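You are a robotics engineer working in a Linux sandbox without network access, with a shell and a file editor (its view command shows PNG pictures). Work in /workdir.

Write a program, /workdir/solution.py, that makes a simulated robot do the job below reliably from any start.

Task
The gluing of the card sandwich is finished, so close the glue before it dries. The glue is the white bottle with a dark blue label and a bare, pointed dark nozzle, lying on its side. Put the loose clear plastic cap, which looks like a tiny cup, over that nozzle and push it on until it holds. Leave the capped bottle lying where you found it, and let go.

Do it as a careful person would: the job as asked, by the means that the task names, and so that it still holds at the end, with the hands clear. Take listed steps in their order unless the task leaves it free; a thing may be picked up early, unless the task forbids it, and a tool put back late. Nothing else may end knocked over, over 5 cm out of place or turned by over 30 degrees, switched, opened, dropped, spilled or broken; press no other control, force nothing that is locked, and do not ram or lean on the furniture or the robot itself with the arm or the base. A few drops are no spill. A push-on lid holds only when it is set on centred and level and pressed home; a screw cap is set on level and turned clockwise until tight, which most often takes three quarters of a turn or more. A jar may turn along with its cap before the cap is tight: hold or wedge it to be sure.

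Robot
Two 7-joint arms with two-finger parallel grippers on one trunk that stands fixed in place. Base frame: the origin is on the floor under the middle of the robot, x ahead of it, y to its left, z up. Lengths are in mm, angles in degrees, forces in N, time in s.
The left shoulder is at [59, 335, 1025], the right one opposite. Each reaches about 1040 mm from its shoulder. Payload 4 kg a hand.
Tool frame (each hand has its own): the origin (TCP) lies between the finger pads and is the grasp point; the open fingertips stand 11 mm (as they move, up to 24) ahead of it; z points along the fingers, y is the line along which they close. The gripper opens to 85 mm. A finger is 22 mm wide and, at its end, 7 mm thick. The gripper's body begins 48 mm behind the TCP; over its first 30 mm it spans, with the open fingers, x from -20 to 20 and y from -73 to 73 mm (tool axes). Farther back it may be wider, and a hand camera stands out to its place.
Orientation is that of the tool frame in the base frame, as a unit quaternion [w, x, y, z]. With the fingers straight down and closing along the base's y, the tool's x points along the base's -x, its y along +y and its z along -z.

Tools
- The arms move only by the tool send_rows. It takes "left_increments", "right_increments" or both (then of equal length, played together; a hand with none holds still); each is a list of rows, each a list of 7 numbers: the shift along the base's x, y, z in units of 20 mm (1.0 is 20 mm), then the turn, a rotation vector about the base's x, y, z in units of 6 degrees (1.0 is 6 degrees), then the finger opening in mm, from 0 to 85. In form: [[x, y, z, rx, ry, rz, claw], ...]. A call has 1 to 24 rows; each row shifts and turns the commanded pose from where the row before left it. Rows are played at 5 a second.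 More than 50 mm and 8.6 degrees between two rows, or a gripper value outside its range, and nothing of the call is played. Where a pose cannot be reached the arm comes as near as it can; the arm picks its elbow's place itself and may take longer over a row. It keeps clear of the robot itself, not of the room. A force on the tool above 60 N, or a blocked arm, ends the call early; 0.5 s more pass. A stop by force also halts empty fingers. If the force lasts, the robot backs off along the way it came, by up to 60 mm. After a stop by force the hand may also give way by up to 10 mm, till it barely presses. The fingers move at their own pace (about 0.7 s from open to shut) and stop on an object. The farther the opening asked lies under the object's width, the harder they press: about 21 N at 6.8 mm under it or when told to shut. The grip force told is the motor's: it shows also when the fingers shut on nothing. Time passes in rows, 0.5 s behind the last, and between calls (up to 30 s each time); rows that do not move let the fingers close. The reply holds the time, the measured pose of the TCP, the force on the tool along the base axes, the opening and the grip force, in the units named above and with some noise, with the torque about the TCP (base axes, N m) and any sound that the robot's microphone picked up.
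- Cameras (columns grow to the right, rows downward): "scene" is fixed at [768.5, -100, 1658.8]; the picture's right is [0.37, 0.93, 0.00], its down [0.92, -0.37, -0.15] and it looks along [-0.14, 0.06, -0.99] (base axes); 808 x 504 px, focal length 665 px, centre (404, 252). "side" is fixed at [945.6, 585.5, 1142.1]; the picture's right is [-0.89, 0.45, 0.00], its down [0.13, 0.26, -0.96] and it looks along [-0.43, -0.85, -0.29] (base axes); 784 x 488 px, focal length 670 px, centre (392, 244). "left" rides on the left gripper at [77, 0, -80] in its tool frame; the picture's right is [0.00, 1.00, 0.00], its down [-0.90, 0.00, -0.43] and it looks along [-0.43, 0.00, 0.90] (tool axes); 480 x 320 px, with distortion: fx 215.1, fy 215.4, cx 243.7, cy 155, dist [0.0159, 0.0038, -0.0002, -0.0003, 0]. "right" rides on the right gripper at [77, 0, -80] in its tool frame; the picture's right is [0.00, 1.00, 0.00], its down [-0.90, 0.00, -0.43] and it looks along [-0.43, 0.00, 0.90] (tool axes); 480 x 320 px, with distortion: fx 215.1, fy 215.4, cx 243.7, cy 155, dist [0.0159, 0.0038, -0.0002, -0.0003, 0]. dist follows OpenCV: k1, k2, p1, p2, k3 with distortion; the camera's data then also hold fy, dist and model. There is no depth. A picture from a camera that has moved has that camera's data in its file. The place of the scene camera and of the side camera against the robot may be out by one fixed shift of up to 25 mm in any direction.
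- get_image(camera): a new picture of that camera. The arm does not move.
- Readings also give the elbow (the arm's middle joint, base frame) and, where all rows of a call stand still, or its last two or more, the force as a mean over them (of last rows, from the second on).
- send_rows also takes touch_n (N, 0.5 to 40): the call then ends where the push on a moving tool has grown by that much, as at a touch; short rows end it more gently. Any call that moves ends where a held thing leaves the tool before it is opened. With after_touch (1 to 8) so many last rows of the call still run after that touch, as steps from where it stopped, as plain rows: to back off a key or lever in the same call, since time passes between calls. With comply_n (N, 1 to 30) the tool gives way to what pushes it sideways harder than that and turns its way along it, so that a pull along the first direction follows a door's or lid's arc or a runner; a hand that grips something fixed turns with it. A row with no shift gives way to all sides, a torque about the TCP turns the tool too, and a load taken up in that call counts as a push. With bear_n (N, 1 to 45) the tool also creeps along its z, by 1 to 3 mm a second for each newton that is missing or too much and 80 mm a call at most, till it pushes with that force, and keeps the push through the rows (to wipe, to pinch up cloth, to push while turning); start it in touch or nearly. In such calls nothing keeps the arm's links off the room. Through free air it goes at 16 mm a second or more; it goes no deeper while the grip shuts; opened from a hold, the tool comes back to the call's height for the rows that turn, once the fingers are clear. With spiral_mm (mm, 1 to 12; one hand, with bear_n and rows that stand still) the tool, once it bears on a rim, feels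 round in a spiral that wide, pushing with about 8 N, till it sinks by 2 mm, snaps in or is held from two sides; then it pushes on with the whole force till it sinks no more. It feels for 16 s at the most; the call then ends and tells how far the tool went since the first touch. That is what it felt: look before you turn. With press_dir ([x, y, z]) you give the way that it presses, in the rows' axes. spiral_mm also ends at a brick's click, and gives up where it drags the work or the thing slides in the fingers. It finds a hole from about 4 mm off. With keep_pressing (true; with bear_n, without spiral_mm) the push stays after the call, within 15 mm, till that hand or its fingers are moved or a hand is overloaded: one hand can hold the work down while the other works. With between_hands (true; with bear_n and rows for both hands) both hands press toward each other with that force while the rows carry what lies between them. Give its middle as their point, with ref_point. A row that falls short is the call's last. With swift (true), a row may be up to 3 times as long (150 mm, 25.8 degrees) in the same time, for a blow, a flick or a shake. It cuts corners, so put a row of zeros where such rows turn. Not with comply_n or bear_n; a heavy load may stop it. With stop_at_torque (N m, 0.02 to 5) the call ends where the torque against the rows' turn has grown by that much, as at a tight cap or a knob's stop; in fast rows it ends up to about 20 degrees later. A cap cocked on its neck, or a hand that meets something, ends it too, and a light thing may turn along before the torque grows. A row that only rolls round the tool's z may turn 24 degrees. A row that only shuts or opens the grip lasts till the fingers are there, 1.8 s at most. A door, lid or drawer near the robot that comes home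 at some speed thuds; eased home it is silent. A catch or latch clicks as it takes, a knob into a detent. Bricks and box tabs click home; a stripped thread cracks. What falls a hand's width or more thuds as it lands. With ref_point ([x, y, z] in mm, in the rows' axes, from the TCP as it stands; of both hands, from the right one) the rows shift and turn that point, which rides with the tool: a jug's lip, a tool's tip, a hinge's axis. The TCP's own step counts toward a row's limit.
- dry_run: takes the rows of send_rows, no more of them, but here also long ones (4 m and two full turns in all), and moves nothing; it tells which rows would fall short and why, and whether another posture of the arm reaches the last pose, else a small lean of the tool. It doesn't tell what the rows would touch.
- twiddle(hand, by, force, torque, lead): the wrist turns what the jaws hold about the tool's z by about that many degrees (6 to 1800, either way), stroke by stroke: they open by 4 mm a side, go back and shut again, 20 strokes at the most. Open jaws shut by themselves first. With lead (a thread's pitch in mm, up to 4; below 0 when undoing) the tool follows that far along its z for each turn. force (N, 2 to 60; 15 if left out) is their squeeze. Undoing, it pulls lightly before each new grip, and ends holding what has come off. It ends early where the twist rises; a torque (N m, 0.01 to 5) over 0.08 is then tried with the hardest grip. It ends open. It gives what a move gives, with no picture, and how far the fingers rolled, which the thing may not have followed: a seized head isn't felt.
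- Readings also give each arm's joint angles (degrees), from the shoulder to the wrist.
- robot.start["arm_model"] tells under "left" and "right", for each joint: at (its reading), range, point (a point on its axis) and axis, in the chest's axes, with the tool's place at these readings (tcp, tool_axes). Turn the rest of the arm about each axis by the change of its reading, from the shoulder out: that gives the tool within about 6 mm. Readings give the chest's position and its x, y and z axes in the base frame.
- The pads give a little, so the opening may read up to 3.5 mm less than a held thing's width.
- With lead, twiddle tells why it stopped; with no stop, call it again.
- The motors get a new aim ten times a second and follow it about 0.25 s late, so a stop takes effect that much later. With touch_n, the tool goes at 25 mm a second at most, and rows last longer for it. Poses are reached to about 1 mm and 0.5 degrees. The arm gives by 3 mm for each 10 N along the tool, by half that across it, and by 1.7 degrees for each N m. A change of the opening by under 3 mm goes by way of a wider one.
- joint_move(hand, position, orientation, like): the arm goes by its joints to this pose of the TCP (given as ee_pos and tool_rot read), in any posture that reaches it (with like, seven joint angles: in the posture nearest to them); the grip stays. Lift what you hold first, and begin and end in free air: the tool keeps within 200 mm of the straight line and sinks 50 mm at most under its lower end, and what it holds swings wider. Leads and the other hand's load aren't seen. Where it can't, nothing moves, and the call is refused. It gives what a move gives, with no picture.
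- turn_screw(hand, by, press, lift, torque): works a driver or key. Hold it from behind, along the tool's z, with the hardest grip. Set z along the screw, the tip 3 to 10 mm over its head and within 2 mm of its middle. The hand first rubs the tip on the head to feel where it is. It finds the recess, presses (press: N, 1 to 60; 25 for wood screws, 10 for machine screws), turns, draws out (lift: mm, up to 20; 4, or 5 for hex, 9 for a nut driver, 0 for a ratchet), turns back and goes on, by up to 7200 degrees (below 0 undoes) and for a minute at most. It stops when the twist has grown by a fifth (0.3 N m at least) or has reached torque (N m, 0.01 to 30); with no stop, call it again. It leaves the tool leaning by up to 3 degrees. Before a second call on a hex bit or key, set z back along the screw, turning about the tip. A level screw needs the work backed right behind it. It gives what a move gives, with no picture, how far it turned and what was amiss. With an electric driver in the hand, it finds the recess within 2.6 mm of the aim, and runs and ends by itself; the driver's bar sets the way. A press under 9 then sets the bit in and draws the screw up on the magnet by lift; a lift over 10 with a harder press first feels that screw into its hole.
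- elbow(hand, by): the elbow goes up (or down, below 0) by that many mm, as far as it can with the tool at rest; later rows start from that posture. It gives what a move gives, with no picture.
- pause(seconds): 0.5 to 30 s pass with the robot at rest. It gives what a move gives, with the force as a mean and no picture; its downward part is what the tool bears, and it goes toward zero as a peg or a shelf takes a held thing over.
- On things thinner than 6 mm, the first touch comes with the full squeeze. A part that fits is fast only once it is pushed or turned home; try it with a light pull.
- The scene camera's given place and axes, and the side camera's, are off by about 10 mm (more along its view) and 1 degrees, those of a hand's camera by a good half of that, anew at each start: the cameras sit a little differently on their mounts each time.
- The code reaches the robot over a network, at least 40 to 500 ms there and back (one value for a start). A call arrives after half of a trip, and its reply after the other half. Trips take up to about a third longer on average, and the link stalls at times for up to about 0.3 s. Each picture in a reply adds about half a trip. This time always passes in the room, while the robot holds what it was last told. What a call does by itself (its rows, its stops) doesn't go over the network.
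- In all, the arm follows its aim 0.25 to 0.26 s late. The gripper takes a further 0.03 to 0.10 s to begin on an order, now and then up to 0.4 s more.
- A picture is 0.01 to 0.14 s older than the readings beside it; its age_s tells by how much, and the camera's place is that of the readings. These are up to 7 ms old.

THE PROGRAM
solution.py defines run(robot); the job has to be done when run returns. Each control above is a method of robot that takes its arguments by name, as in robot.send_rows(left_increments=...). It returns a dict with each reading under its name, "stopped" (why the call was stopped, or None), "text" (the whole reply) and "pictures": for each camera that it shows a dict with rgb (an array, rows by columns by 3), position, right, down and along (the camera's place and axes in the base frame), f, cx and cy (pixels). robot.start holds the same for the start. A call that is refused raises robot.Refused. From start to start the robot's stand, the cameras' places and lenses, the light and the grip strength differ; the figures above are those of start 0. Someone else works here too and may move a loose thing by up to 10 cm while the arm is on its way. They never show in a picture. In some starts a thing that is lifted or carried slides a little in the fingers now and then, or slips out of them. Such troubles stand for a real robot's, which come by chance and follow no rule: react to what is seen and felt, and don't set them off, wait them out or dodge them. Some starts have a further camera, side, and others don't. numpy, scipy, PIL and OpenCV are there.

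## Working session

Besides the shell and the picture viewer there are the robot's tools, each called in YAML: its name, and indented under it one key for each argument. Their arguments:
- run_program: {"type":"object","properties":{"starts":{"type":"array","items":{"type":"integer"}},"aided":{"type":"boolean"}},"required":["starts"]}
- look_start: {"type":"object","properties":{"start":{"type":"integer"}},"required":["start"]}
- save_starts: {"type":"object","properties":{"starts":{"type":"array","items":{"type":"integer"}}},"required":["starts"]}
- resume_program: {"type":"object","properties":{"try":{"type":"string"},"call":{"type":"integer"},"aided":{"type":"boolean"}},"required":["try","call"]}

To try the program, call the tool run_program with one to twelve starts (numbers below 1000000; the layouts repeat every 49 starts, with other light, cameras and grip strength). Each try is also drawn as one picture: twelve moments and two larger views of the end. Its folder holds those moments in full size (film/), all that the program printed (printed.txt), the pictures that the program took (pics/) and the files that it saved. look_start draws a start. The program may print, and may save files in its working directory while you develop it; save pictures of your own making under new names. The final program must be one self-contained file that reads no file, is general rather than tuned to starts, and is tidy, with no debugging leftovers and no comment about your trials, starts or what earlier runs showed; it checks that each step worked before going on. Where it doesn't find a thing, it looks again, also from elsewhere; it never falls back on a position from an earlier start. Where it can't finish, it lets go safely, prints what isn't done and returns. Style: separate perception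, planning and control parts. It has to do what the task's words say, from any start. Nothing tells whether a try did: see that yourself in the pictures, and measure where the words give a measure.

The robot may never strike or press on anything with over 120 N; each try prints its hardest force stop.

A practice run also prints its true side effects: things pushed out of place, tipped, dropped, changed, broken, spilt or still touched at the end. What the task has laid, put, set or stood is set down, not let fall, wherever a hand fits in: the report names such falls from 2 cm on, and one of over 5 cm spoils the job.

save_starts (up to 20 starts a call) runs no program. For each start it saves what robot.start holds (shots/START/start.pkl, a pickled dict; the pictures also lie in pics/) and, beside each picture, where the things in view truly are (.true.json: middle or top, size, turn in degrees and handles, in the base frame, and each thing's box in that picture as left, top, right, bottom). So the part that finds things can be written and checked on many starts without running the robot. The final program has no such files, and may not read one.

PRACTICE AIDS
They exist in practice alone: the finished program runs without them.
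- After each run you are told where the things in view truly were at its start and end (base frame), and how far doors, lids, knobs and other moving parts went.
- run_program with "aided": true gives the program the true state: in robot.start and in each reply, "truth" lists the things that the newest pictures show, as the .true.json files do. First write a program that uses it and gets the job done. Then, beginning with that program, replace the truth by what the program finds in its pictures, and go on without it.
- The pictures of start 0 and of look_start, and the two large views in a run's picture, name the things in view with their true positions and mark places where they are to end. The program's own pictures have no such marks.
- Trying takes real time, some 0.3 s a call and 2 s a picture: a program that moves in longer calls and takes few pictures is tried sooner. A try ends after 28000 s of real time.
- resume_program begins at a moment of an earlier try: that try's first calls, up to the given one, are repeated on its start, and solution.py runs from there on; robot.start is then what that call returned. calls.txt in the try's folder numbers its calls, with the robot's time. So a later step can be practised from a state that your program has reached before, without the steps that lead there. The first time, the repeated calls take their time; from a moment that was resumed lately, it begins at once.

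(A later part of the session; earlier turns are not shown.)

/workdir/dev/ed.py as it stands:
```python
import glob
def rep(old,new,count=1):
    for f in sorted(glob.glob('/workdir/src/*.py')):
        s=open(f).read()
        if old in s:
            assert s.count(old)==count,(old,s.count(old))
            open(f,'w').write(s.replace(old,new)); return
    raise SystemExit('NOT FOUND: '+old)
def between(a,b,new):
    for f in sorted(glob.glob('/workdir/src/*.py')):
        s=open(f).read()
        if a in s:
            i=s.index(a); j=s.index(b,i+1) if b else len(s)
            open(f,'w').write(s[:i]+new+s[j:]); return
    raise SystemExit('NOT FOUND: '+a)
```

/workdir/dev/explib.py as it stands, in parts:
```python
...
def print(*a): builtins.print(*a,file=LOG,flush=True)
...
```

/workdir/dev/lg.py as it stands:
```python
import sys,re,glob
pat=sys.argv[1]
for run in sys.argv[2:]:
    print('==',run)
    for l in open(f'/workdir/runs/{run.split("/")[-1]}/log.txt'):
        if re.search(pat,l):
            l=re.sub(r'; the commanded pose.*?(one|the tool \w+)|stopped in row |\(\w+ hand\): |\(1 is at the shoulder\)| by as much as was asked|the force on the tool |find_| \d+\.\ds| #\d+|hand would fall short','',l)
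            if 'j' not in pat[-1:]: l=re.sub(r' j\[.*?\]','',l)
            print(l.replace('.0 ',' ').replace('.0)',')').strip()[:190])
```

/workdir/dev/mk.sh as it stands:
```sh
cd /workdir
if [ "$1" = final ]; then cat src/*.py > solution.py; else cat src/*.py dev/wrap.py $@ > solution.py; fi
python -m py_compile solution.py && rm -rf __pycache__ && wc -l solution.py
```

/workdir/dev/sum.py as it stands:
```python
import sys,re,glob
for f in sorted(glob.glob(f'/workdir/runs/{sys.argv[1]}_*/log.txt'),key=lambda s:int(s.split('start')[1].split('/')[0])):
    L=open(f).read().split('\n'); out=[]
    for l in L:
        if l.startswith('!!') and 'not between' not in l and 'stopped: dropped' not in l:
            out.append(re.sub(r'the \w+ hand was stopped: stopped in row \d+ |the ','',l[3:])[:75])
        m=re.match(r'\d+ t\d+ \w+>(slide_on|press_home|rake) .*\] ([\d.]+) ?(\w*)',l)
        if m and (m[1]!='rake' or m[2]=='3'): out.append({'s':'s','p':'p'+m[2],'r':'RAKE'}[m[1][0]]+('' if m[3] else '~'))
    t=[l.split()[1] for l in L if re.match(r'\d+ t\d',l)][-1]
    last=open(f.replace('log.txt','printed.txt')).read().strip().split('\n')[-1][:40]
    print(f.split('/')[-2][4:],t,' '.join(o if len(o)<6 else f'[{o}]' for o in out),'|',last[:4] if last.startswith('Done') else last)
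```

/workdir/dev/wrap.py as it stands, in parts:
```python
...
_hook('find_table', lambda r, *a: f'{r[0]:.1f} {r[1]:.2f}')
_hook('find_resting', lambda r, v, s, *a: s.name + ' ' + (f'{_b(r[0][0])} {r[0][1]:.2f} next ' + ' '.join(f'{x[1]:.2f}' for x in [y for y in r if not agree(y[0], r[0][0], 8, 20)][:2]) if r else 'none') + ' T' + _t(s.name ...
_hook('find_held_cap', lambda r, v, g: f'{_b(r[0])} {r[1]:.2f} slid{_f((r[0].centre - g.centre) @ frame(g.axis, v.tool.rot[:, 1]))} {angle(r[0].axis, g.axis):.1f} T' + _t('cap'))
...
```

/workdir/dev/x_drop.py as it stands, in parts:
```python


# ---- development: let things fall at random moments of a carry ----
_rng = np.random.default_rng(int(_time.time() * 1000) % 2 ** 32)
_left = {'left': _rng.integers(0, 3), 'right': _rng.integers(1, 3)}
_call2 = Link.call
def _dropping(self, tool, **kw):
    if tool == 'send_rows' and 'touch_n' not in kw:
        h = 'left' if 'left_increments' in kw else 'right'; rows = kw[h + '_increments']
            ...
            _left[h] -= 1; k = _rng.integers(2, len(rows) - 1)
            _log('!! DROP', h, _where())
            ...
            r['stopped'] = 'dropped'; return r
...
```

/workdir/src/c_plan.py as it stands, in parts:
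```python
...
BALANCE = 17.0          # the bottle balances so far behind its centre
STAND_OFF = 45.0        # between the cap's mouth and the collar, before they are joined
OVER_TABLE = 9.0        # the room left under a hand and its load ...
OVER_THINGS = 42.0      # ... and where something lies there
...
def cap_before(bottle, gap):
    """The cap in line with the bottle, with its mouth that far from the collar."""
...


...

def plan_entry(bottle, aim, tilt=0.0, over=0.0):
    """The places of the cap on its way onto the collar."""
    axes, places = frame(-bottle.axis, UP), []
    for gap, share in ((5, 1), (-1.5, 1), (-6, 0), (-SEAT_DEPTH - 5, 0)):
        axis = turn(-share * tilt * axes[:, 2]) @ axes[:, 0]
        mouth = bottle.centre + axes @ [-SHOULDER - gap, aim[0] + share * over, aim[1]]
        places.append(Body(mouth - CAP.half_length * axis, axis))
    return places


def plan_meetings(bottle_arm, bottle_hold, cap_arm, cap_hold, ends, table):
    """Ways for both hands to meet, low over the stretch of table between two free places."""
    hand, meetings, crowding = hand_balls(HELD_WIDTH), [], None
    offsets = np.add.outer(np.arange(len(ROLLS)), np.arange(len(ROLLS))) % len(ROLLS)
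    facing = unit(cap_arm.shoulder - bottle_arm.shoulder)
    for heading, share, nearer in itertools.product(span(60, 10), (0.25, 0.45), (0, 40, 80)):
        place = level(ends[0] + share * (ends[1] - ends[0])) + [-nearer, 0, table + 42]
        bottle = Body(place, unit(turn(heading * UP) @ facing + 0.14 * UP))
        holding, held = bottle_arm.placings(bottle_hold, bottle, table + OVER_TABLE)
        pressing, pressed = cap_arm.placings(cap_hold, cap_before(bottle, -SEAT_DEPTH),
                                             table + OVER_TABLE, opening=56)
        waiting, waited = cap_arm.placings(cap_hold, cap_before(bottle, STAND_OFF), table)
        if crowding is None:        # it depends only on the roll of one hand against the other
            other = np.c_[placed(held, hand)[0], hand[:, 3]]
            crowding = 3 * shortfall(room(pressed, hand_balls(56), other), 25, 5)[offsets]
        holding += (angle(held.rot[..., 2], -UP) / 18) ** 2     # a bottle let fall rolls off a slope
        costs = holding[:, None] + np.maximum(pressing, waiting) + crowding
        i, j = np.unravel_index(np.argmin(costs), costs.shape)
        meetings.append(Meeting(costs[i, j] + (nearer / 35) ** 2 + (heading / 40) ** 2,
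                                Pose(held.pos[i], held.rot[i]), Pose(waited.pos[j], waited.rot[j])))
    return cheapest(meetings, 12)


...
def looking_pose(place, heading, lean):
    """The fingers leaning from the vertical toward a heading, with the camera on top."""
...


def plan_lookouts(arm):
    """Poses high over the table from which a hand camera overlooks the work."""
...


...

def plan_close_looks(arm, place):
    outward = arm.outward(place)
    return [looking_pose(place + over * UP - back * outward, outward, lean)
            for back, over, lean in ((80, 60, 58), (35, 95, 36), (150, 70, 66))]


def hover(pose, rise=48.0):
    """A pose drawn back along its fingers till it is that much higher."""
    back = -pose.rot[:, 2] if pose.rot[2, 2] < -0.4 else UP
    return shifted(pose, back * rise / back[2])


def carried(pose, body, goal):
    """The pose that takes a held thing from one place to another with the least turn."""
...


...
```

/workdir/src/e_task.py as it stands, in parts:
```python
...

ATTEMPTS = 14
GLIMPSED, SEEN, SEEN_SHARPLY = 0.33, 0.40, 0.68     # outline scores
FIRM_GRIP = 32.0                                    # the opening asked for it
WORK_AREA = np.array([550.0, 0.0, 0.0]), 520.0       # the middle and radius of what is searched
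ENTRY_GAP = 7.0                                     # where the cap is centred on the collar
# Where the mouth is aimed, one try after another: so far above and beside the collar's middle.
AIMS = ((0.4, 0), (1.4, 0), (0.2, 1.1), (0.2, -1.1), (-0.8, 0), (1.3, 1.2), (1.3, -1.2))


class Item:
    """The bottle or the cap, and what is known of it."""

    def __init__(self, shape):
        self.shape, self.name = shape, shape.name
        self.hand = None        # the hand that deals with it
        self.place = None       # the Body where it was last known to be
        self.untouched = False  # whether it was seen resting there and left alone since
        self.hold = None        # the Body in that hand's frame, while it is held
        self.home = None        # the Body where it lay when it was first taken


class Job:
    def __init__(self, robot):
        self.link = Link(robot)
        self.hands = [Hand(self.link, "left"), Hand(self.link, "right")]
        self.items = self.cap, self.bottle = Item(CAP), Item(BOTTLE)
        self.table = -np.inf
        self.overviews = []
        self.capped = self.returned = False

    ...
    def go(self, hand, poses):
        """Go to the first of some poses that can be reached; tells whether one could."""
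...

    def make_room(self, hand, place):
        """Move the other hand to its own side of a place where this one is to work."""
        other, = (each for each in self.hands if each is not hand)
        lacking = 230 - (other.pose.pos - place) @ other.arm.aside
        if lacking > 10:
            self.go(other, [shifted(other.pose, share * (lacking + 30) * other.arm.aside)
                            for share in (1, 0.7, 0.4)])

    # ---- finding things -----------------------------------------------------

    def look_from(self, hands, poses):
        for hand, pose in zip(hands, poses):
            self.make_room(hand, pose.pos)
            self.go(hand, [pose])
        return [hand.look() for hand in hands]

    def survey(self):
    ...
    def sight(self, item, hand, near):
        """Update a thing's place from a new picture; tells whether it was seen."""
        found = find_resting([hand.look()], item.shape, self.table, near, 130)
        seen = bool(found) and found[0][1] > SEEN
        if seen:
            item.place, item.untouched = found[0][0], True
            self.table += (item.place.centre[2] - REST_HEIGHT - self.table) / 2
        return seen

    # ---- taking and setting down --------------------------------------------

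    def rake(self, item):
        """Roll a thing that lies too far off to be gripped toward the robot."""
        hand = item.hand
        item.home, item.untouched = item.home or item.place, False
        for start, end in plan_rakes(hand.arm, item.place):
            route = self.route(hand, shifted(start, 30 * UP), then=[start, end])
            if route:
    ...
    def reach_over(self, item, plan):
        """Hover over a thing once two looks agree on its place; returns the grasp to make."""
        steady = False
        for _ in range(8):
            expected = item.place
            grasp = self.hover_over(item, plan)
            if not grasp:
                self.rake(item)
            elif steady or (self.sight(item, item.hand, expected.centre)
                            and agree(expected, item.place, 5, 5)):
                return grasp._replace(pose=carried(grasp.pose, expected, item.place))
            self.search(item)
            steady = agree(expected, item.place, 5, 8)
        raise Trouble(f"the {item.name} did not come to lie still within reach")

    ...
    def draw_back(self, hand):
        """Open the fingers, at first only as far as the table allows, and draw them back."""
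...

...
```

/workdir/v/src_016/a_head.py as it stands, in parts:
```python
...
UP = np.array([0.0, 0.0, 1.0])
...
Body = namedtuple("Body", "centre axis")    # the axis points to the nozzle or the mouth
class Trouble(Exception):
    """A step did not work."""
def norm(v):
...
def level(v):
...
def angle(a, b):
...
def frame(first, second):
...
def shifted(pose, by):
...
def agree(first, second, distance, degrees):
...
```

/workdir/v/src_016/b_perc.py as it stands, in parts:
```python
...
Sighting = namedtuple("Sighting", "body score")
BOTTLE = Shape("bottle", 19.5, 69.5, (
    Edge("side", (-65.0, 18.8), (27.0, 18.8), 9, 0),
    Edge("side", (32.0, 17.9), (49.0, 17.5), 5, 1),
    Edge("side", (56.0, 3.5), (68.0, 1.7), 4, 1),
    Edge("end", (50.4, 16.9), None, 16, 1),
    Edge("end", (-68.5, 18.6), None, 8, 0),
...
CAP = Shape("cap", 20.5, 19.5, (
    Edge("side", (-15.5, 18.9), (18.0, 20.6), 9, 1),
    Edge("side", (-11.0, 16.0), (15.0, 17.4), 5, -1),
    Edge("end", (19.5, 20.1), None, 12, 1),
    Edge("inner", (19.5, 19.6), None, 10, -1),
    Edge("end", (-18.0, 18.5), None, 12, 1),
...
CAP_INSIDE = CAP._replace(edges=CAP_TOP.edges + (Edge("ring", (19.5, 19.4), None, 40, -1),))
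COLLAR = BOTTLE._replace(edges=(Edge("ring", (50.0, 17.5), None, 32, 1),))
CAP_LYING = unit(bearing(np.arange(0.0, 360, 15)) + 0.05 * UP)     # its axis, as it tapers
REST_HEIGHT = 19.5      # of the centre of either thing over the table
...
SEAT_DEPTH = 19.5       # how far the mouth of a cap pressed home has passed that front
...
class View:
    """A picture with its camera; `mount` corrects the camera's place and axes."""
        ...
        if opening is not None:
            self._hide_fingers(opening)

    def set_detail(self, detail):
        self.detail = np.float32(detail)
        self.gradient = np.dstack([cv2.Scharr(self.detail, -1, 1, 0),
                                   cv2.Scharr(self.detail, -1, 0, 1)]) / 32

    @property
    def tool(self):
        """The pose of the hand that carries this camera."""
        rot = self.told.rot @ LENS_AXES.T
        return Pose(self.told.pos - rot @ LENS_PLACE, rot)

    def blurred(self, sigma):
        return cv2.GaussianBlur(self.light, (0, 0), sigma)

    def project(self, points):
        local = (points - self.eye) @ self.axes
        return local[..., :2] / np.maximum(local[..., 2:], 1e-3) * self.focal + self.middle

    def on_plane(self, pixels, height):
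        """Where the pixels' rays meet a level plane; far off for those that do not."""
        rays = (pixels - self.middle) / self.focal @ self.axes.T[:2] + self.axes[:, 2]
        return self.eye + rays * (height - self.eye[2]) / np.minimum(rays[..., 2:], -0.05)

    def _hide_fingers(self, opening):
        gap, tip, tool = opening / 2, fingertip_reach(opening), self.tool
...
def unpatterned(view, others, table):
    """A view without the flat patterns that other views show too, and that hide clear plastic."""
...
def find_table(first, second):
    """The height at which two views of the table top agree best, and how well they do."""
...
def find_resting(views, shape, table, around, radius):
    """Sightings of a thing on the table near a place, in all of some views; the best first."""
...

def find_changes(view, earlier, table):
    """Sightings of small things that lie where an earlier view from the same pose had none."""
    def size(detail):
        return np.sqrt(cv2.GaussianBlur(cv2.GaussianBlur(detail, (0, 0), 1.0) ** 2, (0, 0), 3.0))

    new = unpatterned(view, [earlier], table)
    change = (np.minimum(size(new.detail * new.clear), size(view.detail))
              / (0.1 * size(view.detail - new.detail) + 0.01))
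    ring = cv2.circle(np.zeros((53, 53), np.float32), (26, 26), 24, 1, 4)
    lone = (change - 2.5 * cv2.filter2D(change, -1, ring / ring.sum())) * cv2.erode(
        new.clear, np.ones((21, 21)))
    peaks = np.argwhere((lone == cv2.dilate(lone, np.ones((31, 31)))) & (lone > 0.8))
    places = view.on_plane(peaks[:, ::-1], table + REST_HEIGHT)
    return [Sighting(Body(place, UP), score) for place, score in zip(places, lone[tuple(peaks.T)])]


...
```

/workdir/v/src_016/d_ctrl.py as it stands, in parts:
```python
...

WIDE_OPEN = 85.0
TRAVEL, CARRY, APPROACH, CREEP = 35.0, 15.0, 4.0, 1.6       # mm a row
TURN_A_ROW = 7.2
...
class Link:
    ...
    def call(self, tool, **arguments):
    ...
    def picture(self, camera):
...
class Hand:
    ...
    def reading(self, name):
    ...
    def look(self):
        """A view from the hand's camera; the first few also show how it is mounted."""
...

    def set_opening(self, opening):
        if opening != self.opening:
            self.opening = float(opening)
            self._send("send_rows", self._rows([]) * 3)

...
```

```bash
cd /workdir && python - <<'EOF'
import pickle
s=pickle.load(open('shots/0/start.pkl','rb'))
print(s['arm_model']['left']['range'], s['arm_model']['right']['range'])
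for i in range(0,12): 
    s=pickle.load(open(f'shots/{i}/start.pkl','rb')); print(i,[int(x) for x in s['left_joint angles']],[int(x) for x in s['right_joint angles']])
EOF
grep -c "joint 5" runs/01[2-5]_*/log.txt | grep -v ':0'; grep -h "survey>look_from dry" runs/014_*/log.txt | head -3; python dev/lg.py 'look_from|search [LR]|hover_over [LR]|reach_over [LR]|inspect_cap L|bring_together [LR]|set_down R n[12].|withdraw [LR]|xj' 014_start10 | sed -E 's/ F\(.*og[0-9.]+//'
```

```text
[[-175.0, 175.0], [-126.0, 126.0], [-175.0, 175.0], [2.0, 145.0], [-175.0, 175.0], [-117.0, 117.0], [-175.0, 175.0]] [[-175.0, 175.0], [-126.0, 126.0], [-175.0, 175.0], [2.0, 145.0], [-175.0, 175.0], [-117.0, 117.0], [-175.0, 175.0]]
0 [-14, 39, -61, 82, 34, 78, 132] [-24, 27, -52, 91, 22, 72, 147]
1 [-6, 31, -40, 82, 20, 73, 144] [-25, 32, -64, 84, 29, 81, 140]
2 [-26, 39, -71, 86, 37, 81, 132] [0, 20, -38, 84, 12, 80, 141]
3 [-4, 29, -40, 75, 19, 81, 145] [-40, 5, 3, 96, 0, 78, -135]
4 [-10, 26, -41, 79, 17, 80, 148] [-30, 43, -65, 80, 39, 80, 144]
5 [-25, 24, -51, 89, 19, 75, 151] [-15, 31, -49, 88, 24, 71, 142]
6 [-12, 26, -40, 87, 17, 72, 150] [-49, 5, -2, 95, 0, 79, -132]
7 [-7, 29, -42, 77, 19, 80, 145] [-25, 31, -59, 90, 27, 74, 142]
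8 [-35, 26, -64, 89, 24, 78, 148] [-26, 32, -66, 82, 29, 84, 140]
9 [-20, 31, -57, 83, 26, 79, 141] [-40, 5, 4, 95, 0, 78, -135]
10 [-9, 13, -38, 89, 8, 80, 150] [-20, 17, -56, 87, 14, 82, 143]
11 [-21, 27, -50, 90, 21, 72, 148] [-30, 36, -71, 89, 35, 78, 135]
runs/012_start10/log.txt:2
runs/012_start11/log.txt:2
runs/012_start12/log.txt:5
runs/012_start13/log.txt:1
runs/012_start14/log.txt:2
runs/012_start15/log.txt:1
runs/012_start17/log.txt:3
runs/012_start4/log.txt:2
runs/012_start6/log.txt:2
runs/012_start9/log.txt:1
runs/013_start10/log.txt:1
runs/013_start2/log.txt:2
runs/013_start4/log.txt:1
runs/014_start10/log.txt:1
runs/014_start12/log.txt:2
runs/014_start14/log.txt:4
runs/014_start15/log.txt:2
runs/014_start4/log.txt:2
runs/015_start16/log.txt:32
runs/015_start4/log.txt:32
1 survey>look_from dry left hand would fall short: row 6, 7, 8, 9, 10, 11, 12, 13 (row 6: joint 6, 7 at its end (1 is at the shoulder); short by 12.0 mm and 9.0 degrees; ano
1 survey>look_from dry left hand would fall short: row 6, 7, 8, 9, 10, 11, 12, 13 (row 6: joint 7 at its end (1 is at the shoulder); short by 12.0 mm and 17.0 degrees; anoth
5 survey>look_from dry right hand would fall short: row 6, 7, 8, 9, 10, 11, 12, 13 (row 6: joint 6, 7 at its end (1 is at the shoulder); short by 19.0 mm and 6.0 degrees; an
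== 014_start10
1 survey>look_from dry left : row 6, 7, 8, 9, 10, 11, 12, 13 (row 6: joint 6, 7 at its end ; short by 12 mm and 9 degrees; ano
3 t6 survey>look_from L n24 (566.1 172 1014.4) j[109, 39, 28, 3]
4 t9 survey>look_from L n13 (639.9 159.2 983.2) j[118, 46, -15, -80]
6 t15 survey>look_from R n24 (566.3 -169.5 1014.9) j[109, 42, 30, 0]
7 t18 survey>look_from R n13 (638.6 -159 983) j[117, 117, 28, -134]
11 t27 survey>search R n7 (663.4 -183.7 843.8) j[123, 165, 51, -147]
14 t42 survey>search L n7 (689.4 168.6 842) j[119, 29, -58, -67]
17 t46 reach_over>hover_over L n4 (723.1 161.1 840.7) j[99, 75, -25, -90]
23 t60 reach_over>hover_over R n11 (738.7 -150.6 841.6) j[50, 150, -66, -113]
35 t74 bring_together>inspect_cap L n12 (742.1 118.7 820.6) j[95, 66, -41, -134]
41 t81 join>bring_together R n24 (714.8 -125 809.4) j[38, 154, -79, 16]
42 t84 join>bring_together R n11 (745.3 -102.1 816.4) j[46, 152, -65, 81]
45 t87 join>bring_together L n7 (740.2 44 830.6) j[85, 77, -45, -170]
66 t122 put_back>set_down R n24 (745.7 -138.3 806.5) j[36, 74, -101, -53]
67 t124 put_back>set_down R n10 (744 -147.2 803.6) j[58, 77, -93, -97]
68 t127 put_back>set_down R n19 (744.8 -147.7 793.5) j[58, 77, -92, -97] 2 10 changed
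69 t128 put_back>set_down R n2 (744.8 -147.8 793.8) j[58, 77, -92, -97]
74 t136 put_back>search R n11 (663.8 -183 840) j[125, 31, -80, -98]
77 t143 withdraw L n19 (498.6 251.8 995.4) j[99, 151, -64, -162]
79 t146 withdraw R n9 (501.2 -251 996.9) j[99, 117, -99, -131]
```

```bash
cd /workdir && PYTHONPATH=dev python - <<'EOF'
from ed import *
between('def plan_entry(','def plan_meetings(','''def plan_entry(bottle, aim):
    """The cap's way onto the collar and past its seat, aimed so far above and beside it."""
    aimed = bottle._replace(centre=bottle.centre + frame(-bottle.axis, UP)[:, 1:] @ aim)
    return [cap_before(aimed, gap) for gap in (ENTRY_GAP - 2, -SEAT_DEPTH - 4)]


''')
rep('''OVER_TABLE = 9.0 ''','''ENTRY_GAP = 7.0         # ... and where the cap is centred on the collar
OVER_TABLE = 9.0 ''')
rep('''# between the cap's mouth and the collar, before they are joined''','''# between the cap's mouth and the collar where the hands meet ...''')
between('def plan_close_looks(','def hover(','''def plan_close_look(arm, place, stance):
    """Poses from which to see a place; a stance is (back, aside, over, lean)."""
    outward = arm.outward(place)
    spot = place + frame(-outward, np.cross(outward, UP)) @ stance[:3]
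    return [looking_pose(spot, outward, stance[3] + more) for more in (0, 6, 12)]


''')
rep('''COLLAR = BOTTLE''','''FAINT_CAP = CAP._replace(edges=tuple(edge._replace(shade=0) for edge in CAP.edges))
COLLAR = BOTTLE''')
rep('''(lone > 0.8))''','''(lone > 1.2))''')
between('ATTEMPTS = 14','class Item:','''ATTEMPTS = 14
SEEN_FAINTLY, GLIMPSED, SEEN, SEEN_SHARPLY = 0.18, 0.33, 0.40, 0.68     # outline scores
WORK_AREA = np.array([550.0, 0.0, 0.0]), 600.0      # the middle and radius of what is searched
STANCES = ((80, 0, 60, 58), (70, 90, 55, 56), (110, 0, 45, 66), (70, -90, 55, 56))
AIMS = ((0, 0.2), (0, 0.2), (0.6, 0.5), (-0.6, 0.5), (0, -0.5), (0, 0.2), (0.9, -0.3), (-0.9, -0.3))


''')
rep('''WIDE_OPEN = 85.0
''','''WIDE_OPEN, FIRM_GRIP = 85.0, 32.0                           # openings asked of the fingers
''')
rep('''        self.overviews = []
        self.capped''','''        self.overviews = {}     # each hand's view of the table before anything was touched
        self.capped''')
rep('''    def set_opening(self, opening):''','''    @property
    def wound(self):
        """Whether both rolling joints of the wrist are far toward their ends."""
        return np.abs(self.reading("joint angles")[[4, 6]]).sum() > 240

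    def unwind(self, pose):
        """Go by the joints to a pose in free air, with the wrist bent the other way."""
        like = self.reading("joint angles") * [1, 1, 1, 1, 0, 0, 0]
        self.link.call("joint_move", hand=self.side, position=pose.pos.tolist(), like=like.tolist(),
                       orientation=np.roll(Rotation.from_matrix(pose.rot).as_quat(), 1).tolist())

    def set_opening(self, opening):''')
between('    # ---- finding things ---','    # ---- taking and setting down','''    def unwind(self, hand):
        """Free an empty hand's wrist, high over the table; tells whether it was wound up."""
        if not hand.wound:
            return False
        high = plan_lookouts(hand.arm)[0]
        self.go(hand, [shifted(hand.pose, (high.pos - hand.pose.pos) * UP), high, hover(hand.pose)])
        with contextlib.suppress(Trouble):
            hand.unwind(high)
        return not hand.wound

    # ---- finding things -----------------------------------------------------

    def far_views(self, hands):
        """Sets of views of the whole work area, one for each hand, each from somewhere else."""
        for poses in zip(*(plan_lookouts(hand.arm) for hand in hands)):
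            for hand, pose in zip(hands, poses):
                self.make_room(hand, pose.pos)
                self.go(hand, [pose])
            yield [hand.look() for hand in hands]

    def survey(self):
        """Measure the table's height, find both things, and give each to a hand."""
        for views in self.far_views(self.hands):
            height, match = find_table(*views)
            if match > 0.25:
                break
        else:
            raise Trouble("the table top was not made out")
        self.table, self.overviews = height, dict(zip(self.hands, views))
        self.search(self.bottle)
        self.search(self.cap)
        cap_is_left = self.cap.place.centre[1] > self.bottle.place.centre[1]
        self.cap.hand, self.bottle.hand = self.hands if cap_is_left else self.hands[::-1]

    def glimpses(self, item, views):
        return [sighting for view in views
                for sighting in find_resting([view], item.shape, self.table, *WORK_AREA)
                if sighting.score > GLIMPSED]

    def likely_places(self, item, hands):
        """Where a thing was, then where something looks like it or has newly come to lie."""
        if item.place:
            yield level(item.place.centre) + (self.table + REST_HEIGHT) * UP
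        else:
            yield from best_places(self.glimpses(item, self.overviews.values()))
        for number, views in enumerate(self.far_views(hands)):
            yield from best_places(self.glimpses(item, views))
            if number == 0:
                yield from best_places(find_changes(views[0], self.overviews[hands[0]], self.table))
        yield from best_places(self.glimpses(item, [View(self.link.picture("scene"))]))

    def search(self, item):
        """Look at one likely place after another from close by, till the thing is seen."""
        hands, tried = [item.hand] if item.hand else self.hands, []
        for hand in hands:
            if hand.opening < WIDE_OPEN:
                self.draw_back(hand)
        for place in self.likely_places(item, hands):
            if all(norm(place - other) > 40 for other in tried):
                tried.append(place)
                hand = min(hands, key=lambda each: norm(place - each.arm.shoulder))
                if self.examine(item, hand, place):
                    return
        raise Trouble(f"the {item.name} was not found")

    def examine(self, item, hand, place):
        """Look at a place from one side after another; tells whether the thing is there."""
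        views = []
        self.make_room(hand, place)
        for stance in STANCES:
            poses = plan_close_look(hand.arm, place, stance)
            if self.go(hand, poses) or (self.unwind(hand) and self.go(hand, poses)):
                views.append(hand.look())
                found = find_resting(views[-1:], item.shape, self.table, place, 130)
                if self.note_place(item, found, SEEN):
                    return True
                if found and found[0].score > SEEN:
                    place = found[0].body.centre
        if item is self.bottle or len(views) < 3:
            return False
        plain = [unpatterned(view, set(views) - {view}, self.table) for view in views]
        found = find_resting(plain, FAINT_CAP, self.table, place, 50)
        return self.note_place(item, found[:1], SEEN_FAINTLY)

    def note_place(self, item, sightings, least):
        """Take the best sighting for a thing's place if it is good enough and has no rival."""
        sure = bool(sightings) and sightings[0].score > least and not has_rival(sightings)
        if sure:
            item.place, item.untouched = sightings[0].body, True
            self.table += (item.place.centre[2] - REST_HEIGHT - self.table) / 2
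        return sure

    def still_there(self, item):
        """Whether a new picture shows a thing where it was; its place is then refined."""
        found = find_resting([item.hand.look()], item.shape, self.table, item.place.centre, 60)
        same = [sighting for sighting in found if agree(sighting.body, item.place, 5, 5)
                and sighting.score > found[0].score - 0.08]
        return self.note_place(item, same, SEEN)

''')
rep('''            elif steady or (self.sight(item, item.hand, expected.centre)
                            and agree(expected, item.place, 5, 5)):''','''            elif steady or self.still_there(item):''')
rep('''            if not grasp:
                self.rake(item)
            elif steady or self.still_there(item):
                return grasp._replace(pose=carried(grasp.pose, expected, item.place))
''','''            if grasp and (steady or self.still_there(item)):
                return grasp._replace(pose=carried(grasp.pose, expected, item.place))
            if not grasp and not self.unwind(item.hand):
                self.rake(item)
''')
rep('''def find_changes(''','''def has_rival(sightings):
    """Whether a sighting nearly as good as the first has the thing another way round."""
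    return any(angle(other.body.axis, sightings[0].body.axis) > 40
               and other.score > sightings[0].score - 0.08 for other in sightings)


def best_places(sightings):
    ranked = sorted(sightings, key=lambda sighting: -sighting.score)
    return [sighting.body.centre for sighting in ranked[:6]]


def find_changes(''')
rep('''def find_changes(view, earlier, table):''','''def find_changes(view, earlier, table, around, radius):''')
rep('''    return [Sighting(Body(place, UP), score) for place, score in zip(places, lone[tuple(peaks.T)])]''','''    return [Sighting(Body(place, UP), score) for place, score in zip(places, lone[tuple(peaks.T)])
            if norm(level(place - around)) < radius]''')
rep('''                yield from best_places(find_changes(views[0], self.overviews[hands[0]], self.table))''','''                earlier = self.overviews[hands[0]]
                yield from best_places(find_changes(views[0], earlier, self.table, *WORK_AREA))''')
EOF
sed -i 's/if not agree(y\[0\], r\[0\]\[0\], 8, 20)\]\[:2\]/if not agree(y[0], r[0][0], 8, 20)][:2]/' dev/wrap.py
sh dev/mk.sh dev/x_drop.py
```

```text
1497 solution.py
```

run_program:
  starts: [0,1,2,3,9,10,15,16]
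  aided: true

```text
start 0: the program ran to its end; ended at 237 s after 129 calls; force stops 0; side effects: none; picture: runs/018_start0/film.png
truly, at the start (base frame, mm): glue bottle middle [791.0, -213.0, 779.0], turned 155.0 degrees; clear glue cap middle [820.0, 100.0, 779.0], turned -90.0 degrees
truly, at the end (base frame, mm): glue bottle middle [791.0, -213.0, 780.0], turned 157.0 degrees; clear glue cap middle [770.0, -262.0, 781.0], turned 157.0 degrees
truly, parts that move: inner tile bottom flap turns from 180 (shut) to 0 (open) degrees: 12.1 at the start, 12.1 to 12.1 on the way, 12.1 at the end; inner tile right flap turns from 180 (shut) to 0 (open) degrees: 28.1 at the start, 28.1 to 28.1 on the way, 28.1 at the end; outer tile bottom flap turns from 180 (shut) to 0 (open) degrees: 10.1 at the start, 10.1 to 10.1 on the way, 10.1 at the end; inner tile left flap turns from 180 (shut) to 0 (open) degrees: 16.1 at the start, 16.1 to 16.1 on the way, 16.1 at the end; outer tile right flap turns from 180 (shut) to 0 (open) degrees: 14.1 at the start, 14.1 to 14.1 on the way, 14.1 at the end; outer tile left flap turns from 180 (shut) to 0 (open) degrees: 9.1 at the start, 9.1 to 9.1 on the way, 9.1 at the end; inner tile top flap turns from 180 (shut) to 0 (open) degrees: 34.1 at the start, 34.1 to 34.1 on the way, 34.1 at the end
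Trouble: the right hand was stopped: dropped.
Trouble: the right hand was stopped: dropped.
Trouble: the bottle is not between the fingers.
Done: the glue is closed and lies where it was found.

start 1: the program ran to its end; ended at 223 s after 92 calls; force stops 0; side effects: glue bottle was pushed out of place; picture: runs/018_start1/film.png
truly, at the start (base frame, mm): glue bottle middle [741.0, -213.0, 779.0], turned 155.0 degrees; clear glue cap middle [770.0, 100.0, 779.0], turned -90.0 degrees
truly, at the end (base frame, mm): glue bottle middle [653.0, -268.0, 780.0], turned 118.0 degrees; clear glue cap middle [605.0, -290.0, 781.0], turned 115.0 degrees
truly, parts that move: inner tile bottom flap turns from 180 (shut) to 0 (open) degrees: 12.1 at the start, 12.1 to 12.1 on the way, 12.1 at the end; inner tile right flap turns from 180 (shut) to 0 (open) degrees: 28.1 at the start, 28.1 to 28.1 on the way, 28.1 at the end; outer tile bottom flap turns from 180 (shut) to 0 (open) degrees: 10.1 at the start, 10.1 to 10.1 on the way, 10.1 at the end; inner tile left flap turns from 180 (shut) to 0 (open) degrees: 16.1 at the start, 16.1 to 16.1 on the way, 16.1 at the end; outer tile right flap turns from 180 (shut) to 0 (open) degrees: 14.1 at the start, 14.1 to 14.1 on the way, 14.1 at the end; outer tile left flap turns from 180 (shut) to 0 (open) degrees: 9.1 at the start, 9.1 to 9.1 on the way, 9.1 at the end; inner tile top flap turns from 180 (shut) to 0 (open) degrees: 34.1 at the start, 34.1 to 34.1 on the way, 34.1 at the end; outer tile top flap turns from 180 (shut) to 0 (open) degrees: 30.1 at the start, 30.1 to 30.1 on the way, 30.1 at the end
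Done: the glue is closed and lies where it was found.

start 2: the program ran to its end; ended at 248 s after 156 calls; force stops 0; side effects: none; picture: runs/018_start2/film.png
truly, at the start (base frame, mm): glue bottle middle [791.0, -113.0, 779.0], turned 155.0 degrees; clear glue cap middle [820.0, 200.0, 779.0], turned -90.0 degrees
truly, at the end (base frame, mm): glue bottle middle [767.0, -194.0, 780.0], turned 159.0 degrees; clear glue cap middle [748.0, -244.0, 781.0], turned 159.0 degrees
truly, parts that move: inner tile bottom flap turns from 180 (shut) to 0 (open) degrees: 12.1 at the start, 12.1 to 12.1 on the way, 12.1 at the end; inner tile right flap turns from 180 (shut) to 0 (open) degrees: 28.1 at the start, 28.1 to 28.1 on the way, 28.1 at the end; outer tile bottom flap turns from 180 (shut) to 0 (open) degrees: 10.1 at the start, 10.1 to 10.1 on the way, 10.1 at the end; inner tile left flap turns from 180 (shut) to 0 (open) degrees: 16.1 at the start, 16.1 to 16.1 on the way, 16.1 at the end; outer tile right flap turns from 180 (shut) to 0 (open) degrees: 14.1 at the start, 14.1 to 14.1 on the way, 14.1 at the end; inner tile top flap turns from 180 (shut) to 0 (open) degrees: 34.1 at the start, 34.1 to 34.1 on the way, 34.1 at the end
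Trouble: the left hand was stopped: dropped.
Trouble: the cap is not between the fingers.
Trouble: the right hand was stopped: dropped.
Trouble: the bottle is not between the fingers.
Done: the glue is closed and lies where it was found.

start 3: the program ran to its end; ended at 288 s after 199 calls; force stops 0; side effects: none; picture: runs/018_start3/film.png
truly, at the start (base frame, mm): glue bottle middle [841.0, -163.0, 779.0], turned 155.0 degrees; clear glue cap middle [870.0, 150.0, 779.0], turned -90.0 degrees
truly, at the end (base frame, mm): glue bottle middle [838.0, -162.0, 780.0], turned 154.0 degrees; clear glue cap middle [816.0, -210.0, 781.0], turned -26.0 degrees
truly, parts that move: inner tile bottom flap turns from 180 (shut) to 0 (open) degrees: 12.1 at the start, 12.1 to 12.1 on the way, 12.1 at the end; inner tile right flap turns from 180 (shut) to 0 (open) degrees: 28.1 at the start, 28.1 to 28.1 on the way, 28.1 at the end; outer tile bottom flap turns from 180 (shut) to 0 (open) degrees: 10.1 at the start, 10.1 to 10.1 on the way, 10.1 at the end; inner tile left flap turns from 180 (shut) to 0 (open) degrees: 16.1 at the start, 16.1 to 16.1 on the way, 16.1 at the end; outer tile right flap turns from 180 (shut) to 0 (open) degrees: 14.1 at the start, 14.1 to 14.1 on the way, 14.1 at the end; outer tile left flap turns from 180 (shut) to 0 (open) degrees: 9.1 at the start, 9.1 to 9.1 on the way, 9.1 at the end; inner tile top flap turns from 180 (shut) to 0 (open) degrees: 34.1 at the start, 34.1 to 34.1 on the way, 34.1 at the end
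Trouble: the cap is not between the fingers.
Trouble: the left hand was stopped: dropped.
Trouble: the cap sat badly between the fingers.
Trouble: the bottle is not between the fingers.
Done: the glue is closed and lies where it was found.

start 9: the program ran to its end; ended at 361 s after 222 calls; force stops 0; side effects: glue bottle was pushed out of place; picture: runs/018_start9/film.png
truly, at the start (base frame, mm): glue bottle middle [841.0, -163.0, 779.0], turned 155.0 degrees; clear glue cap middle [870.0, 150.0, 779.0], turned -90.0 degrees
truly, at the end (base frame, mm): glue bottle middle [912.0, -119.0, 780.0], turned 80.0 degrees; clear glue cap middle [860.0, -111.0, 781.0], turned -102.0 degrees
truly, parts that move: inner tile bottom flap turns from 180 (shut) to 0 (open) degrees: 12.1 at the start, 12.1 to 12.1 on the way, 12.1 at the end; inner tile right flap turns from 180 (shut) to 0 (open) degrees: 28.1 at the start, 28.1 to 28.1 on the way, 28.1 at the end; outer tile bottom flap turns from 180 (shut) to 0 (open) degrees: 10.1 at the start, 10.1 to 10.1 on the way, 10.1 at the end; inner tile left flap turns from 180 (shut) to 0 (open) degrees: 16.1 at the start, 16.1 to 16.1 on the way, 16.1 at the end; outer tile right flap turns from 180 (shut) to 0 (open) degrees: 14.1 at the start, 14.1 to 14.1 on the way, 14.1 at the end; outer tile left flap turns from 180 (shut) to 0 (open) degrees: 9.1 at the start, 9.1 to 9.1 on the way, 9.1 at the end; inner tile top flap turns from 180 (shut) to 0 (open) degrees: 34.1 at the start, 34.1 to 34.1 on the way, 34.1 at the end; outer tile top flap turns from 180 (shut) to 0 (open) degrees: 30.1 at the start, 30.1 to 30.1 on the way, 30.1 at the end
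Trouble: the right hand fell short.
Trouble: the cap has slid between the fingers.
Trouble: the cap has slid between the fingers.
Trouble: the cap has slid between the fingers.
Trouble: the cap has slid between the fingers.
Trouble: the cap has slid between the fingers.
Trouble: the cap has slid between the fingers.
Trouble: the cap sat badly between the fingers.
Trouble: the cap has slid between the fingers.
Trouble: the cap has slid between the fingers.
Trouble: the cap has slid between the fingers.
Done: the glue is closed and lies where it was found.

start 10: the program ran to its end; ended at 189 s after 91 calls; force stops 0; side effects: none; picture: runs/018_start10/film.png
truly, at the start (base frame, mm): glue bottle middle [741.0, -163.0, 779.0], turned 155.0 degrees
truly, at the end (base frame, mm): glue bottle middle [737.0, -162.0, 780.0], turned 155.0 degrees; clear glue cap middle [715.0, -210.0, 781.0], turned 155.0 degrees
truly, parts that move: inner tile bottom flap turns from 180 (shut) to 0 (open) degrees: 12.1 at the start, 12.1 to 12.1 on the way, 12.1 at the end; inner tile right flap turns from 180 (shut) to 0 (open) degrees: 28.1 at the start, 28.1 to 28.1 on the way, 28.1 at the end; outer tile bottom flap turns from 180 (shut) to 0 (open) degrees: 10.1 at the start, 10.1 to 10.1 on the way, 10.1 at the end; inner tile left flap turns from 180 (shut) to 0 (open) degrees: 16.1 at the start, 16.1 to 16.1 on the way, 16.1 at the end; outer tile right flap turns from 180 (shut) to 0 (open) degrees: 14.1 at the start, 14.1 to 14.1 on the way, 14.1 at the end; outer tile left flap turns from 180 (shut) to 0 (open) degrees: 9.1 at the start, 9.1 to 9.1 on the way, 9.1 at the end; inner tile top flap turns from 180 (shut) to 0 (open)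 degrees: 34.1 at the start, 34.1 to 34.1 on the way, 34.1 at the end
Done: the glue is closed and lies where it was found.

start 15: the program ran to its end; ended at 338 s after 211 calls; force stops 0; side effects: none; picture: runs/018_start15/film.png
truly, at the start (base frame, mm): glue bottle middle [841.0, -163.0, 779.0], turned 155.0 degrees; clear glue cap middle [870.0, 150.0, 779.0], turned -90.0 degrees
truly, at the end (base frame, mm): glue bottle middle [845.0, -161.0, 780.0], turned -23.0 degrees; clear glue cap middle [825.0, -210.0, 781.0], turned 157.0 degrees
truly, parts that move: inner tile bottom flap turns from 180 (shut) to 0 (open) degrees: 12.1 at the start, 12.1 to 12.1 on the way, 12.1 at the end; inner tile right flap turns from 180 (shut) to 0 (open) degrees: 28.1 at the start, 28.1 to 28.1 on the way, 28.1 at the end; outer tile bottom flap turns from 180 (shut) to 0 (open) degrees: 10.1 at the start, 10.1 to 10.1 on the way, 10.1 at the end; inner tile left flap turns from 180 (shut) to 0 (open) degrees: 16.1 at the start, 16.1 to 16.1 on the way, 16.1 at the end; outer tile right flap turns from 180 (shut) to 0 (open) degrees: 14.1 at the start, 14.1 to 14.1 on the way, 14.1 at the end; outer tile left flap turns from 180 (shut) to 0 (open) degrees: 9.1 at the start, 9.1 to 9.1 on the way, 9.1 at the end; inner tile top flap turns from 180 (shut) to 0 (open) degrees: 34.1 at the start, 34.1 to 34.1 on the way, 34.1 at the end
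Trouble: the bottle is not between the fingers.
Trouble: the bottle is not between the fingers.
Done: the glue is closed and lies where it was found.

start 16: the program ran to its end; ended at 387 s after 213 calls; force stops 0; side effects: none; picture: runs/018_start16/film.png
truly, at the start (base frame, mm): glue bottle middle [741.0, -163.0, 779.0], turned 155.0 degrees; clear glue cap middle [770.0, 150.0, 779.0], turned -90.0 degrees
truly, at the end (base frame, mm): glue bottle middle [744.0, -165.0, 780.0], turned 155.0 degrees; clear glue cap middle [722.0, -213.0, 781.0], turned -27.0 degrees
truly, parts that move: inner tile bottom flap turns from 180 (shut) to 0 (open) degrees: 12.1 at the start, 12.1 to 12.1 on the way, 12.1 at the end; inner tile right flap turns from 180 (shut) to 0 (open) degrees: 28.1 at the start, 28.1 to 28.1 on the way, 28.1 at the end; outer tile bottom flap turns from 180 (shut) to 0 (open) degrees: 10.1 at the start, 10.1 to 10.1 on the way, 10.1 at the end; inner tile left flap turns from 180 (shut) to 0 (open) degrees: 16.1 at the start, 16.1 to 16.1 on the way, 16.1 at the end; outer tile right flap turns from 180 (shut) to 0 (open) degrees: 14.1 at the start, 14.1 to 14.1 on the way, 14.1 at the end; outer tile left flap turns from 180 (shut) to 0 (open) degrees: 9.1 at the start, 9.1 to 9.1 on the way, 9.1 at the end; inner tile top flap turns from 180 (shut) to 0 (open) degrees: 34.1 at the start, 34.1 to 34.1 on the way, 34.1 at the end; outer tile top flap turns from 180 (shut) to 0 (open) degrees: 30.1 at the start, 30.1 to 30.1 on the way, 30.1 at the end
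Trouble: the right hand was stopped: dropped.
Trouble: the right hand was stopped: dropped.
Trouble: the bottle is not between the fingers.
Trouble: the cap is not between the fingers.
Trouble: the cap is not between the fingers.
Trouble: the bottle is not between the fingers.
Done: the glue is closed and lies where it was found.
```

```bash
cd /workdir && python dev/sum.py 018 | cut -c1-420; python dev/lg.py 'resting.* bottle|!!|rake|fetch_bottle>take R n1' 018_start1 018_start2 018_start9 | cut -c1-170 | grep -v "has slid"
```

```text
start0 t233 [DROP right join>bring_together] [DROP right join>bring_together] [join>bring_together (right hand): held thing left tool; commanded pose is n] s~ s s~ s p13 p3 | Done
start1 t219 s~ s s~ s s~ s s~ s s~ s s~ s p13 p3 | Done
start2 t246 [DROP left bring_together>inspect_cap] [bring_together>inspect_cap (left hand): held thing left tool; commanded pos] [DROP right join>bring_together] [join>bring_together (right hand): held thing left tool; commanded pose is n] s~ s p13 p3 | Done
start3 t285 [DROP left bring_together>inspect_cap] [DROP left bring_together>inspect_cap] [bring_together>inspect_cap cap sat badly between fingers] [DROP right join>bring_together] s~ s s~ s p13 p3 | Done
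start9 t358 [fetch_bottle>take right hand fell short] [slide_on>sight_collar cap has slid between fingers] [slide_on>sight_collar cap has slid between fingers] [slide_on>sight_collar cap has slid between fingers] [slide_on>sight_collar cap has slid between fingers] [slide_on>sight_collar cap has slid between fingers] [slide_on>sight_collar cap has slid between fingers] [bring_together>inspect_cap cap sat badly betwee
start10 t185 s~ s s~ s s~ s s~ s s~ s p13 p18 p3 | Done
start15 t335 [DROP right join>bring_together] RAKE~ RAKE~ [DROP right join>bring_together] RAKE~ s~ s p13 p18 p3 | Done
start16 t384 [DROP right join>bring_together] [DROP right join>bring_together] [join>bring_together (right hand): held thing left tool; commanded pose is n] [fetch_cap>set_down (left hand): held thing left tool; commanded pose is now] [join>bring_together (right hand): held thing left tool; commanded pose is n] s~ s s~ s s~ s p13 p18 p3 | Done
== 018_start1
9 resting bottle (750.5 -218 776.2) h100 p-0 0.32 next 0.25 0.18 T(741 -213 779) y155 t90
9 resting bottle (740.7 -212.9 777.2) h-114 p-0 0.68 next 0.46 0.22 T(741 -213 779) y155 t90
12 resting bottle (663.2 -265.8 775.3) h-152 p0 0.44 next 0.34 0.34 T(660 -266 780) y118 t90
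24 resting bottle (660.2 -265.5 780.1) h-152 p0 0.63 next 0.36 0.33 T(660 -266 780) y118 t90
27 resting bottle (661.1 -265.5 778.1) h-152 p-0 0.59 next 0.32 0.27 T(660 -266 780) y118 t90
31 t103 fetch_bottle>take R n14 (673.5 -258.1 791.1) F(0 -0.2 -0.4) ask64 w64.6 g0.2 og28.9 4
86 resting bottle (654.9 -267.4 779.2) h-155 p0 0.59 next 0.35 0.32 T(653 -268 780) y118 t89
== 018_start2
9 resting bottle (789.9 -106.6 782.7) h-113 p-0 0.58 next 0.23 0.23 T(791 -113 779) y155 t90
9 resting bottle (789 -112.3 782.4) h-115 p-0 0.53 next 0.23 0.12 T(791 -113 779) y155 t90
12 resting bottle (774.7 -166.1 781.2) h-112 p0 0.53 next 0.23 0.19 T(774 -171 780) y158 t90
24 resting bottle (767.6 -192.3 780.1) h-112 p-0 0.54 next 0.24 0.23 T(768 -193 780) y159 t90
27 resting bottle (768.1 -192 780.3) h-112 p-0 0.63 next 0.57 0.57 T(768 -193 780) y159 t90
30 resting bottle (768 -192.5 780.3) h-111 p-0 0.57 next 0.19 0.18 T(768 -193 780) y159 t90
33 resting bottle (767.9 -192.6 779.5) h-112 p-0 0.54 next 0.21 0.18 T(768 -193 780) y159 t90
35 t96 fetch_bottle>take R n14 (771.6 -177.5 792.1) F(1 -0.7 -0.1) ask64 w64 g0 og21.3 4
!! DROP left bring_together>inspect_cap
!! bring_together>inspect_cap the left hand was stopped: dropped
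!! bring_together>inspect_cap the left hand was stopped: 6 the held thing left the tool
!! inspect_cap>check_grips the cap is not between the fingers
!! DROP right join>bring_together
!! join>bring_together the right hand was stopped: dropped
!! join>bring_together the right hand was stopped: 10 the held thing left the tool
!! bring_together>check_grips the bottle is not between the fingers
108 resting bottle (744.3 -160.8 779.8) h1 p-0 0.56 next 0.27 0.23 T(745 -161 779) y-90 t90
112 resting bottle (744.3 -161.1 779.9) h-0 p0 0.53 next 0.24 0.22 T(745 -161 779) y-90 t90
114 t182 fetch_bottle>take R n14 (727.3 -163.1 793.1) F(0.4 -0.1 -0.2) ask64 w64.1 g0.1 og20.8 4
150 resting bottle (767.4 -193.2 779.6) h-111 p-0 0.50 next 0.30 0.30 T(767 -194 780) y159 t90
== 018_start9
10 resting bottle (836.5 -159 781.9) h-112 p0 0.59 next 0.28 0.26 T(841 -163 779) y155 t90
10 resting bottle (838.7 -162.1 780.5) h-112 p-0 0.61 next 0.38 0.27 T(841 -163 779) y155 t90
13 resting bottle (892.3 -131.6 780.2) h173 p-0 0.65 next 0.33 0.29 T(912 -120 780) y83 t90
25 resting bottle (912.5 -120.6 779.4) h172 p-0 0.71 next 0.21 0.21 T(912 -120 780) y83 t90
28 resting bottle (912.3 -120.3 780.2) h172 p-0 0.57 next 0.24 0.19 T(912 -120 780) y83 t90
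31 resting bottle (912.4 -119.8 779.9) h173 p-0 0.64 next 0.22 0.22 T(912 -120 780) y83 t90
33 t90 fetch_bottle>take R n18 (881.4 -121.6 838.8) F(-0.3 0.6 -0.4) ask64 w64.3 g0.1 og30.6 4   SHORT
!! fetch_bottle>take the right hand fell short
38 resting bottle (912.3 -120.4 780) h172 p-0 0.47 next 0.25 0.23 T(912 -120 780) y83 t90
41 resting bottle (912.5 -119.8 779.2) h173 p-0 0.66 next 0.25 0.22 T(912 -120 780) y83 t90
43 t109 fetch_bottle>take R n18 (922.2 -122.2 790.1) F(-0.3 0.6 0) ask64 w64.3 g0.1 og31.3 4
!! bring_together>inspect_cap the cap sat badly between the fingers
214 resting bottle (912.7 -118.9 780) h170 p0 0.51 next 0.29 0.26 T(912 -119 780) y80 t90
```

```bash
cd /workdir && ls runs/018_start1; cat > dev/mover.py <<'EOF'
import re,glob,sys,numpy as np
for f in sorted(glob.glob('/workdir/runs/'+(sys.argv[1] if len(sys.argv)>1 else '')+'*/log.txt')):
    L=open(f).read().split('\n')
    for name in ('bottle','cap'):
        T=[];taken=None;t='0'
        for l in L:
            m=re.match(r'\d+ t(\d+)',l)
            if m: t=m[1]
            m=re.search(r'(\d+) find_resting \S+ %s .* T\((.*?)\) y(\S+)'%name,l)
            if m: T.append((np.array(m[2].split(),float),float(m[3]),m[1],t))
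            if re.search(r'fetch_%s>take \w n\d\d'%name,l) and taken is None: taken=len(T)
        if T and taken and np.linalg.norm(T[taken-1][0]-T[0][0])>8:
            d=T[taken-1][0]-T[0][0]; k=[np.linalg.norm(x[0]-T[0][0])>3 for x in T].index(True)
            print(f.split('/')[-2],name,'d%.0f dir%.0f turn %.0f'%(np.linalg.norm(d),np.degrees(np.arctan2(d[1],d[0]))%360,T[taken-1][1]-T[0][1]),'between t',T[k-1][3],T[k][3],'end',(T[-1][0]-T[taken-1][0])[:2],T[-1][1])
EOF
python dev/mover.py
```

```text
calls.txt
film
film.png
log.txt
pics
printed.txt
rec.pkl
solution.py
009_start0 bottle d88 dir294 turn -312 between t 28 82 end [-1.  0.] 22.0
011_start3 bottle d97 dir240 turn 0 between t 27 58 end [ 1. -1.] 155.0
014_start16 bottle d69 dir24 turn -82 between t 19 28 end [0. 0.] 73.0
017_start10 bottle d96 dir330 turn -104 between t 19 32 end [0. 0.] 51.0
018_start1 bottle d97 dir213 turn -37 between t 20 37 end [-7. -2.] 118.0
018_start2 bottle d83 dir254 turn 4 between t 18 32 end [-1. -1.] 159.0
018_start9 bottle d83 dir31 turn -72 between t 18 33 end [0. 1.] 80.0
```

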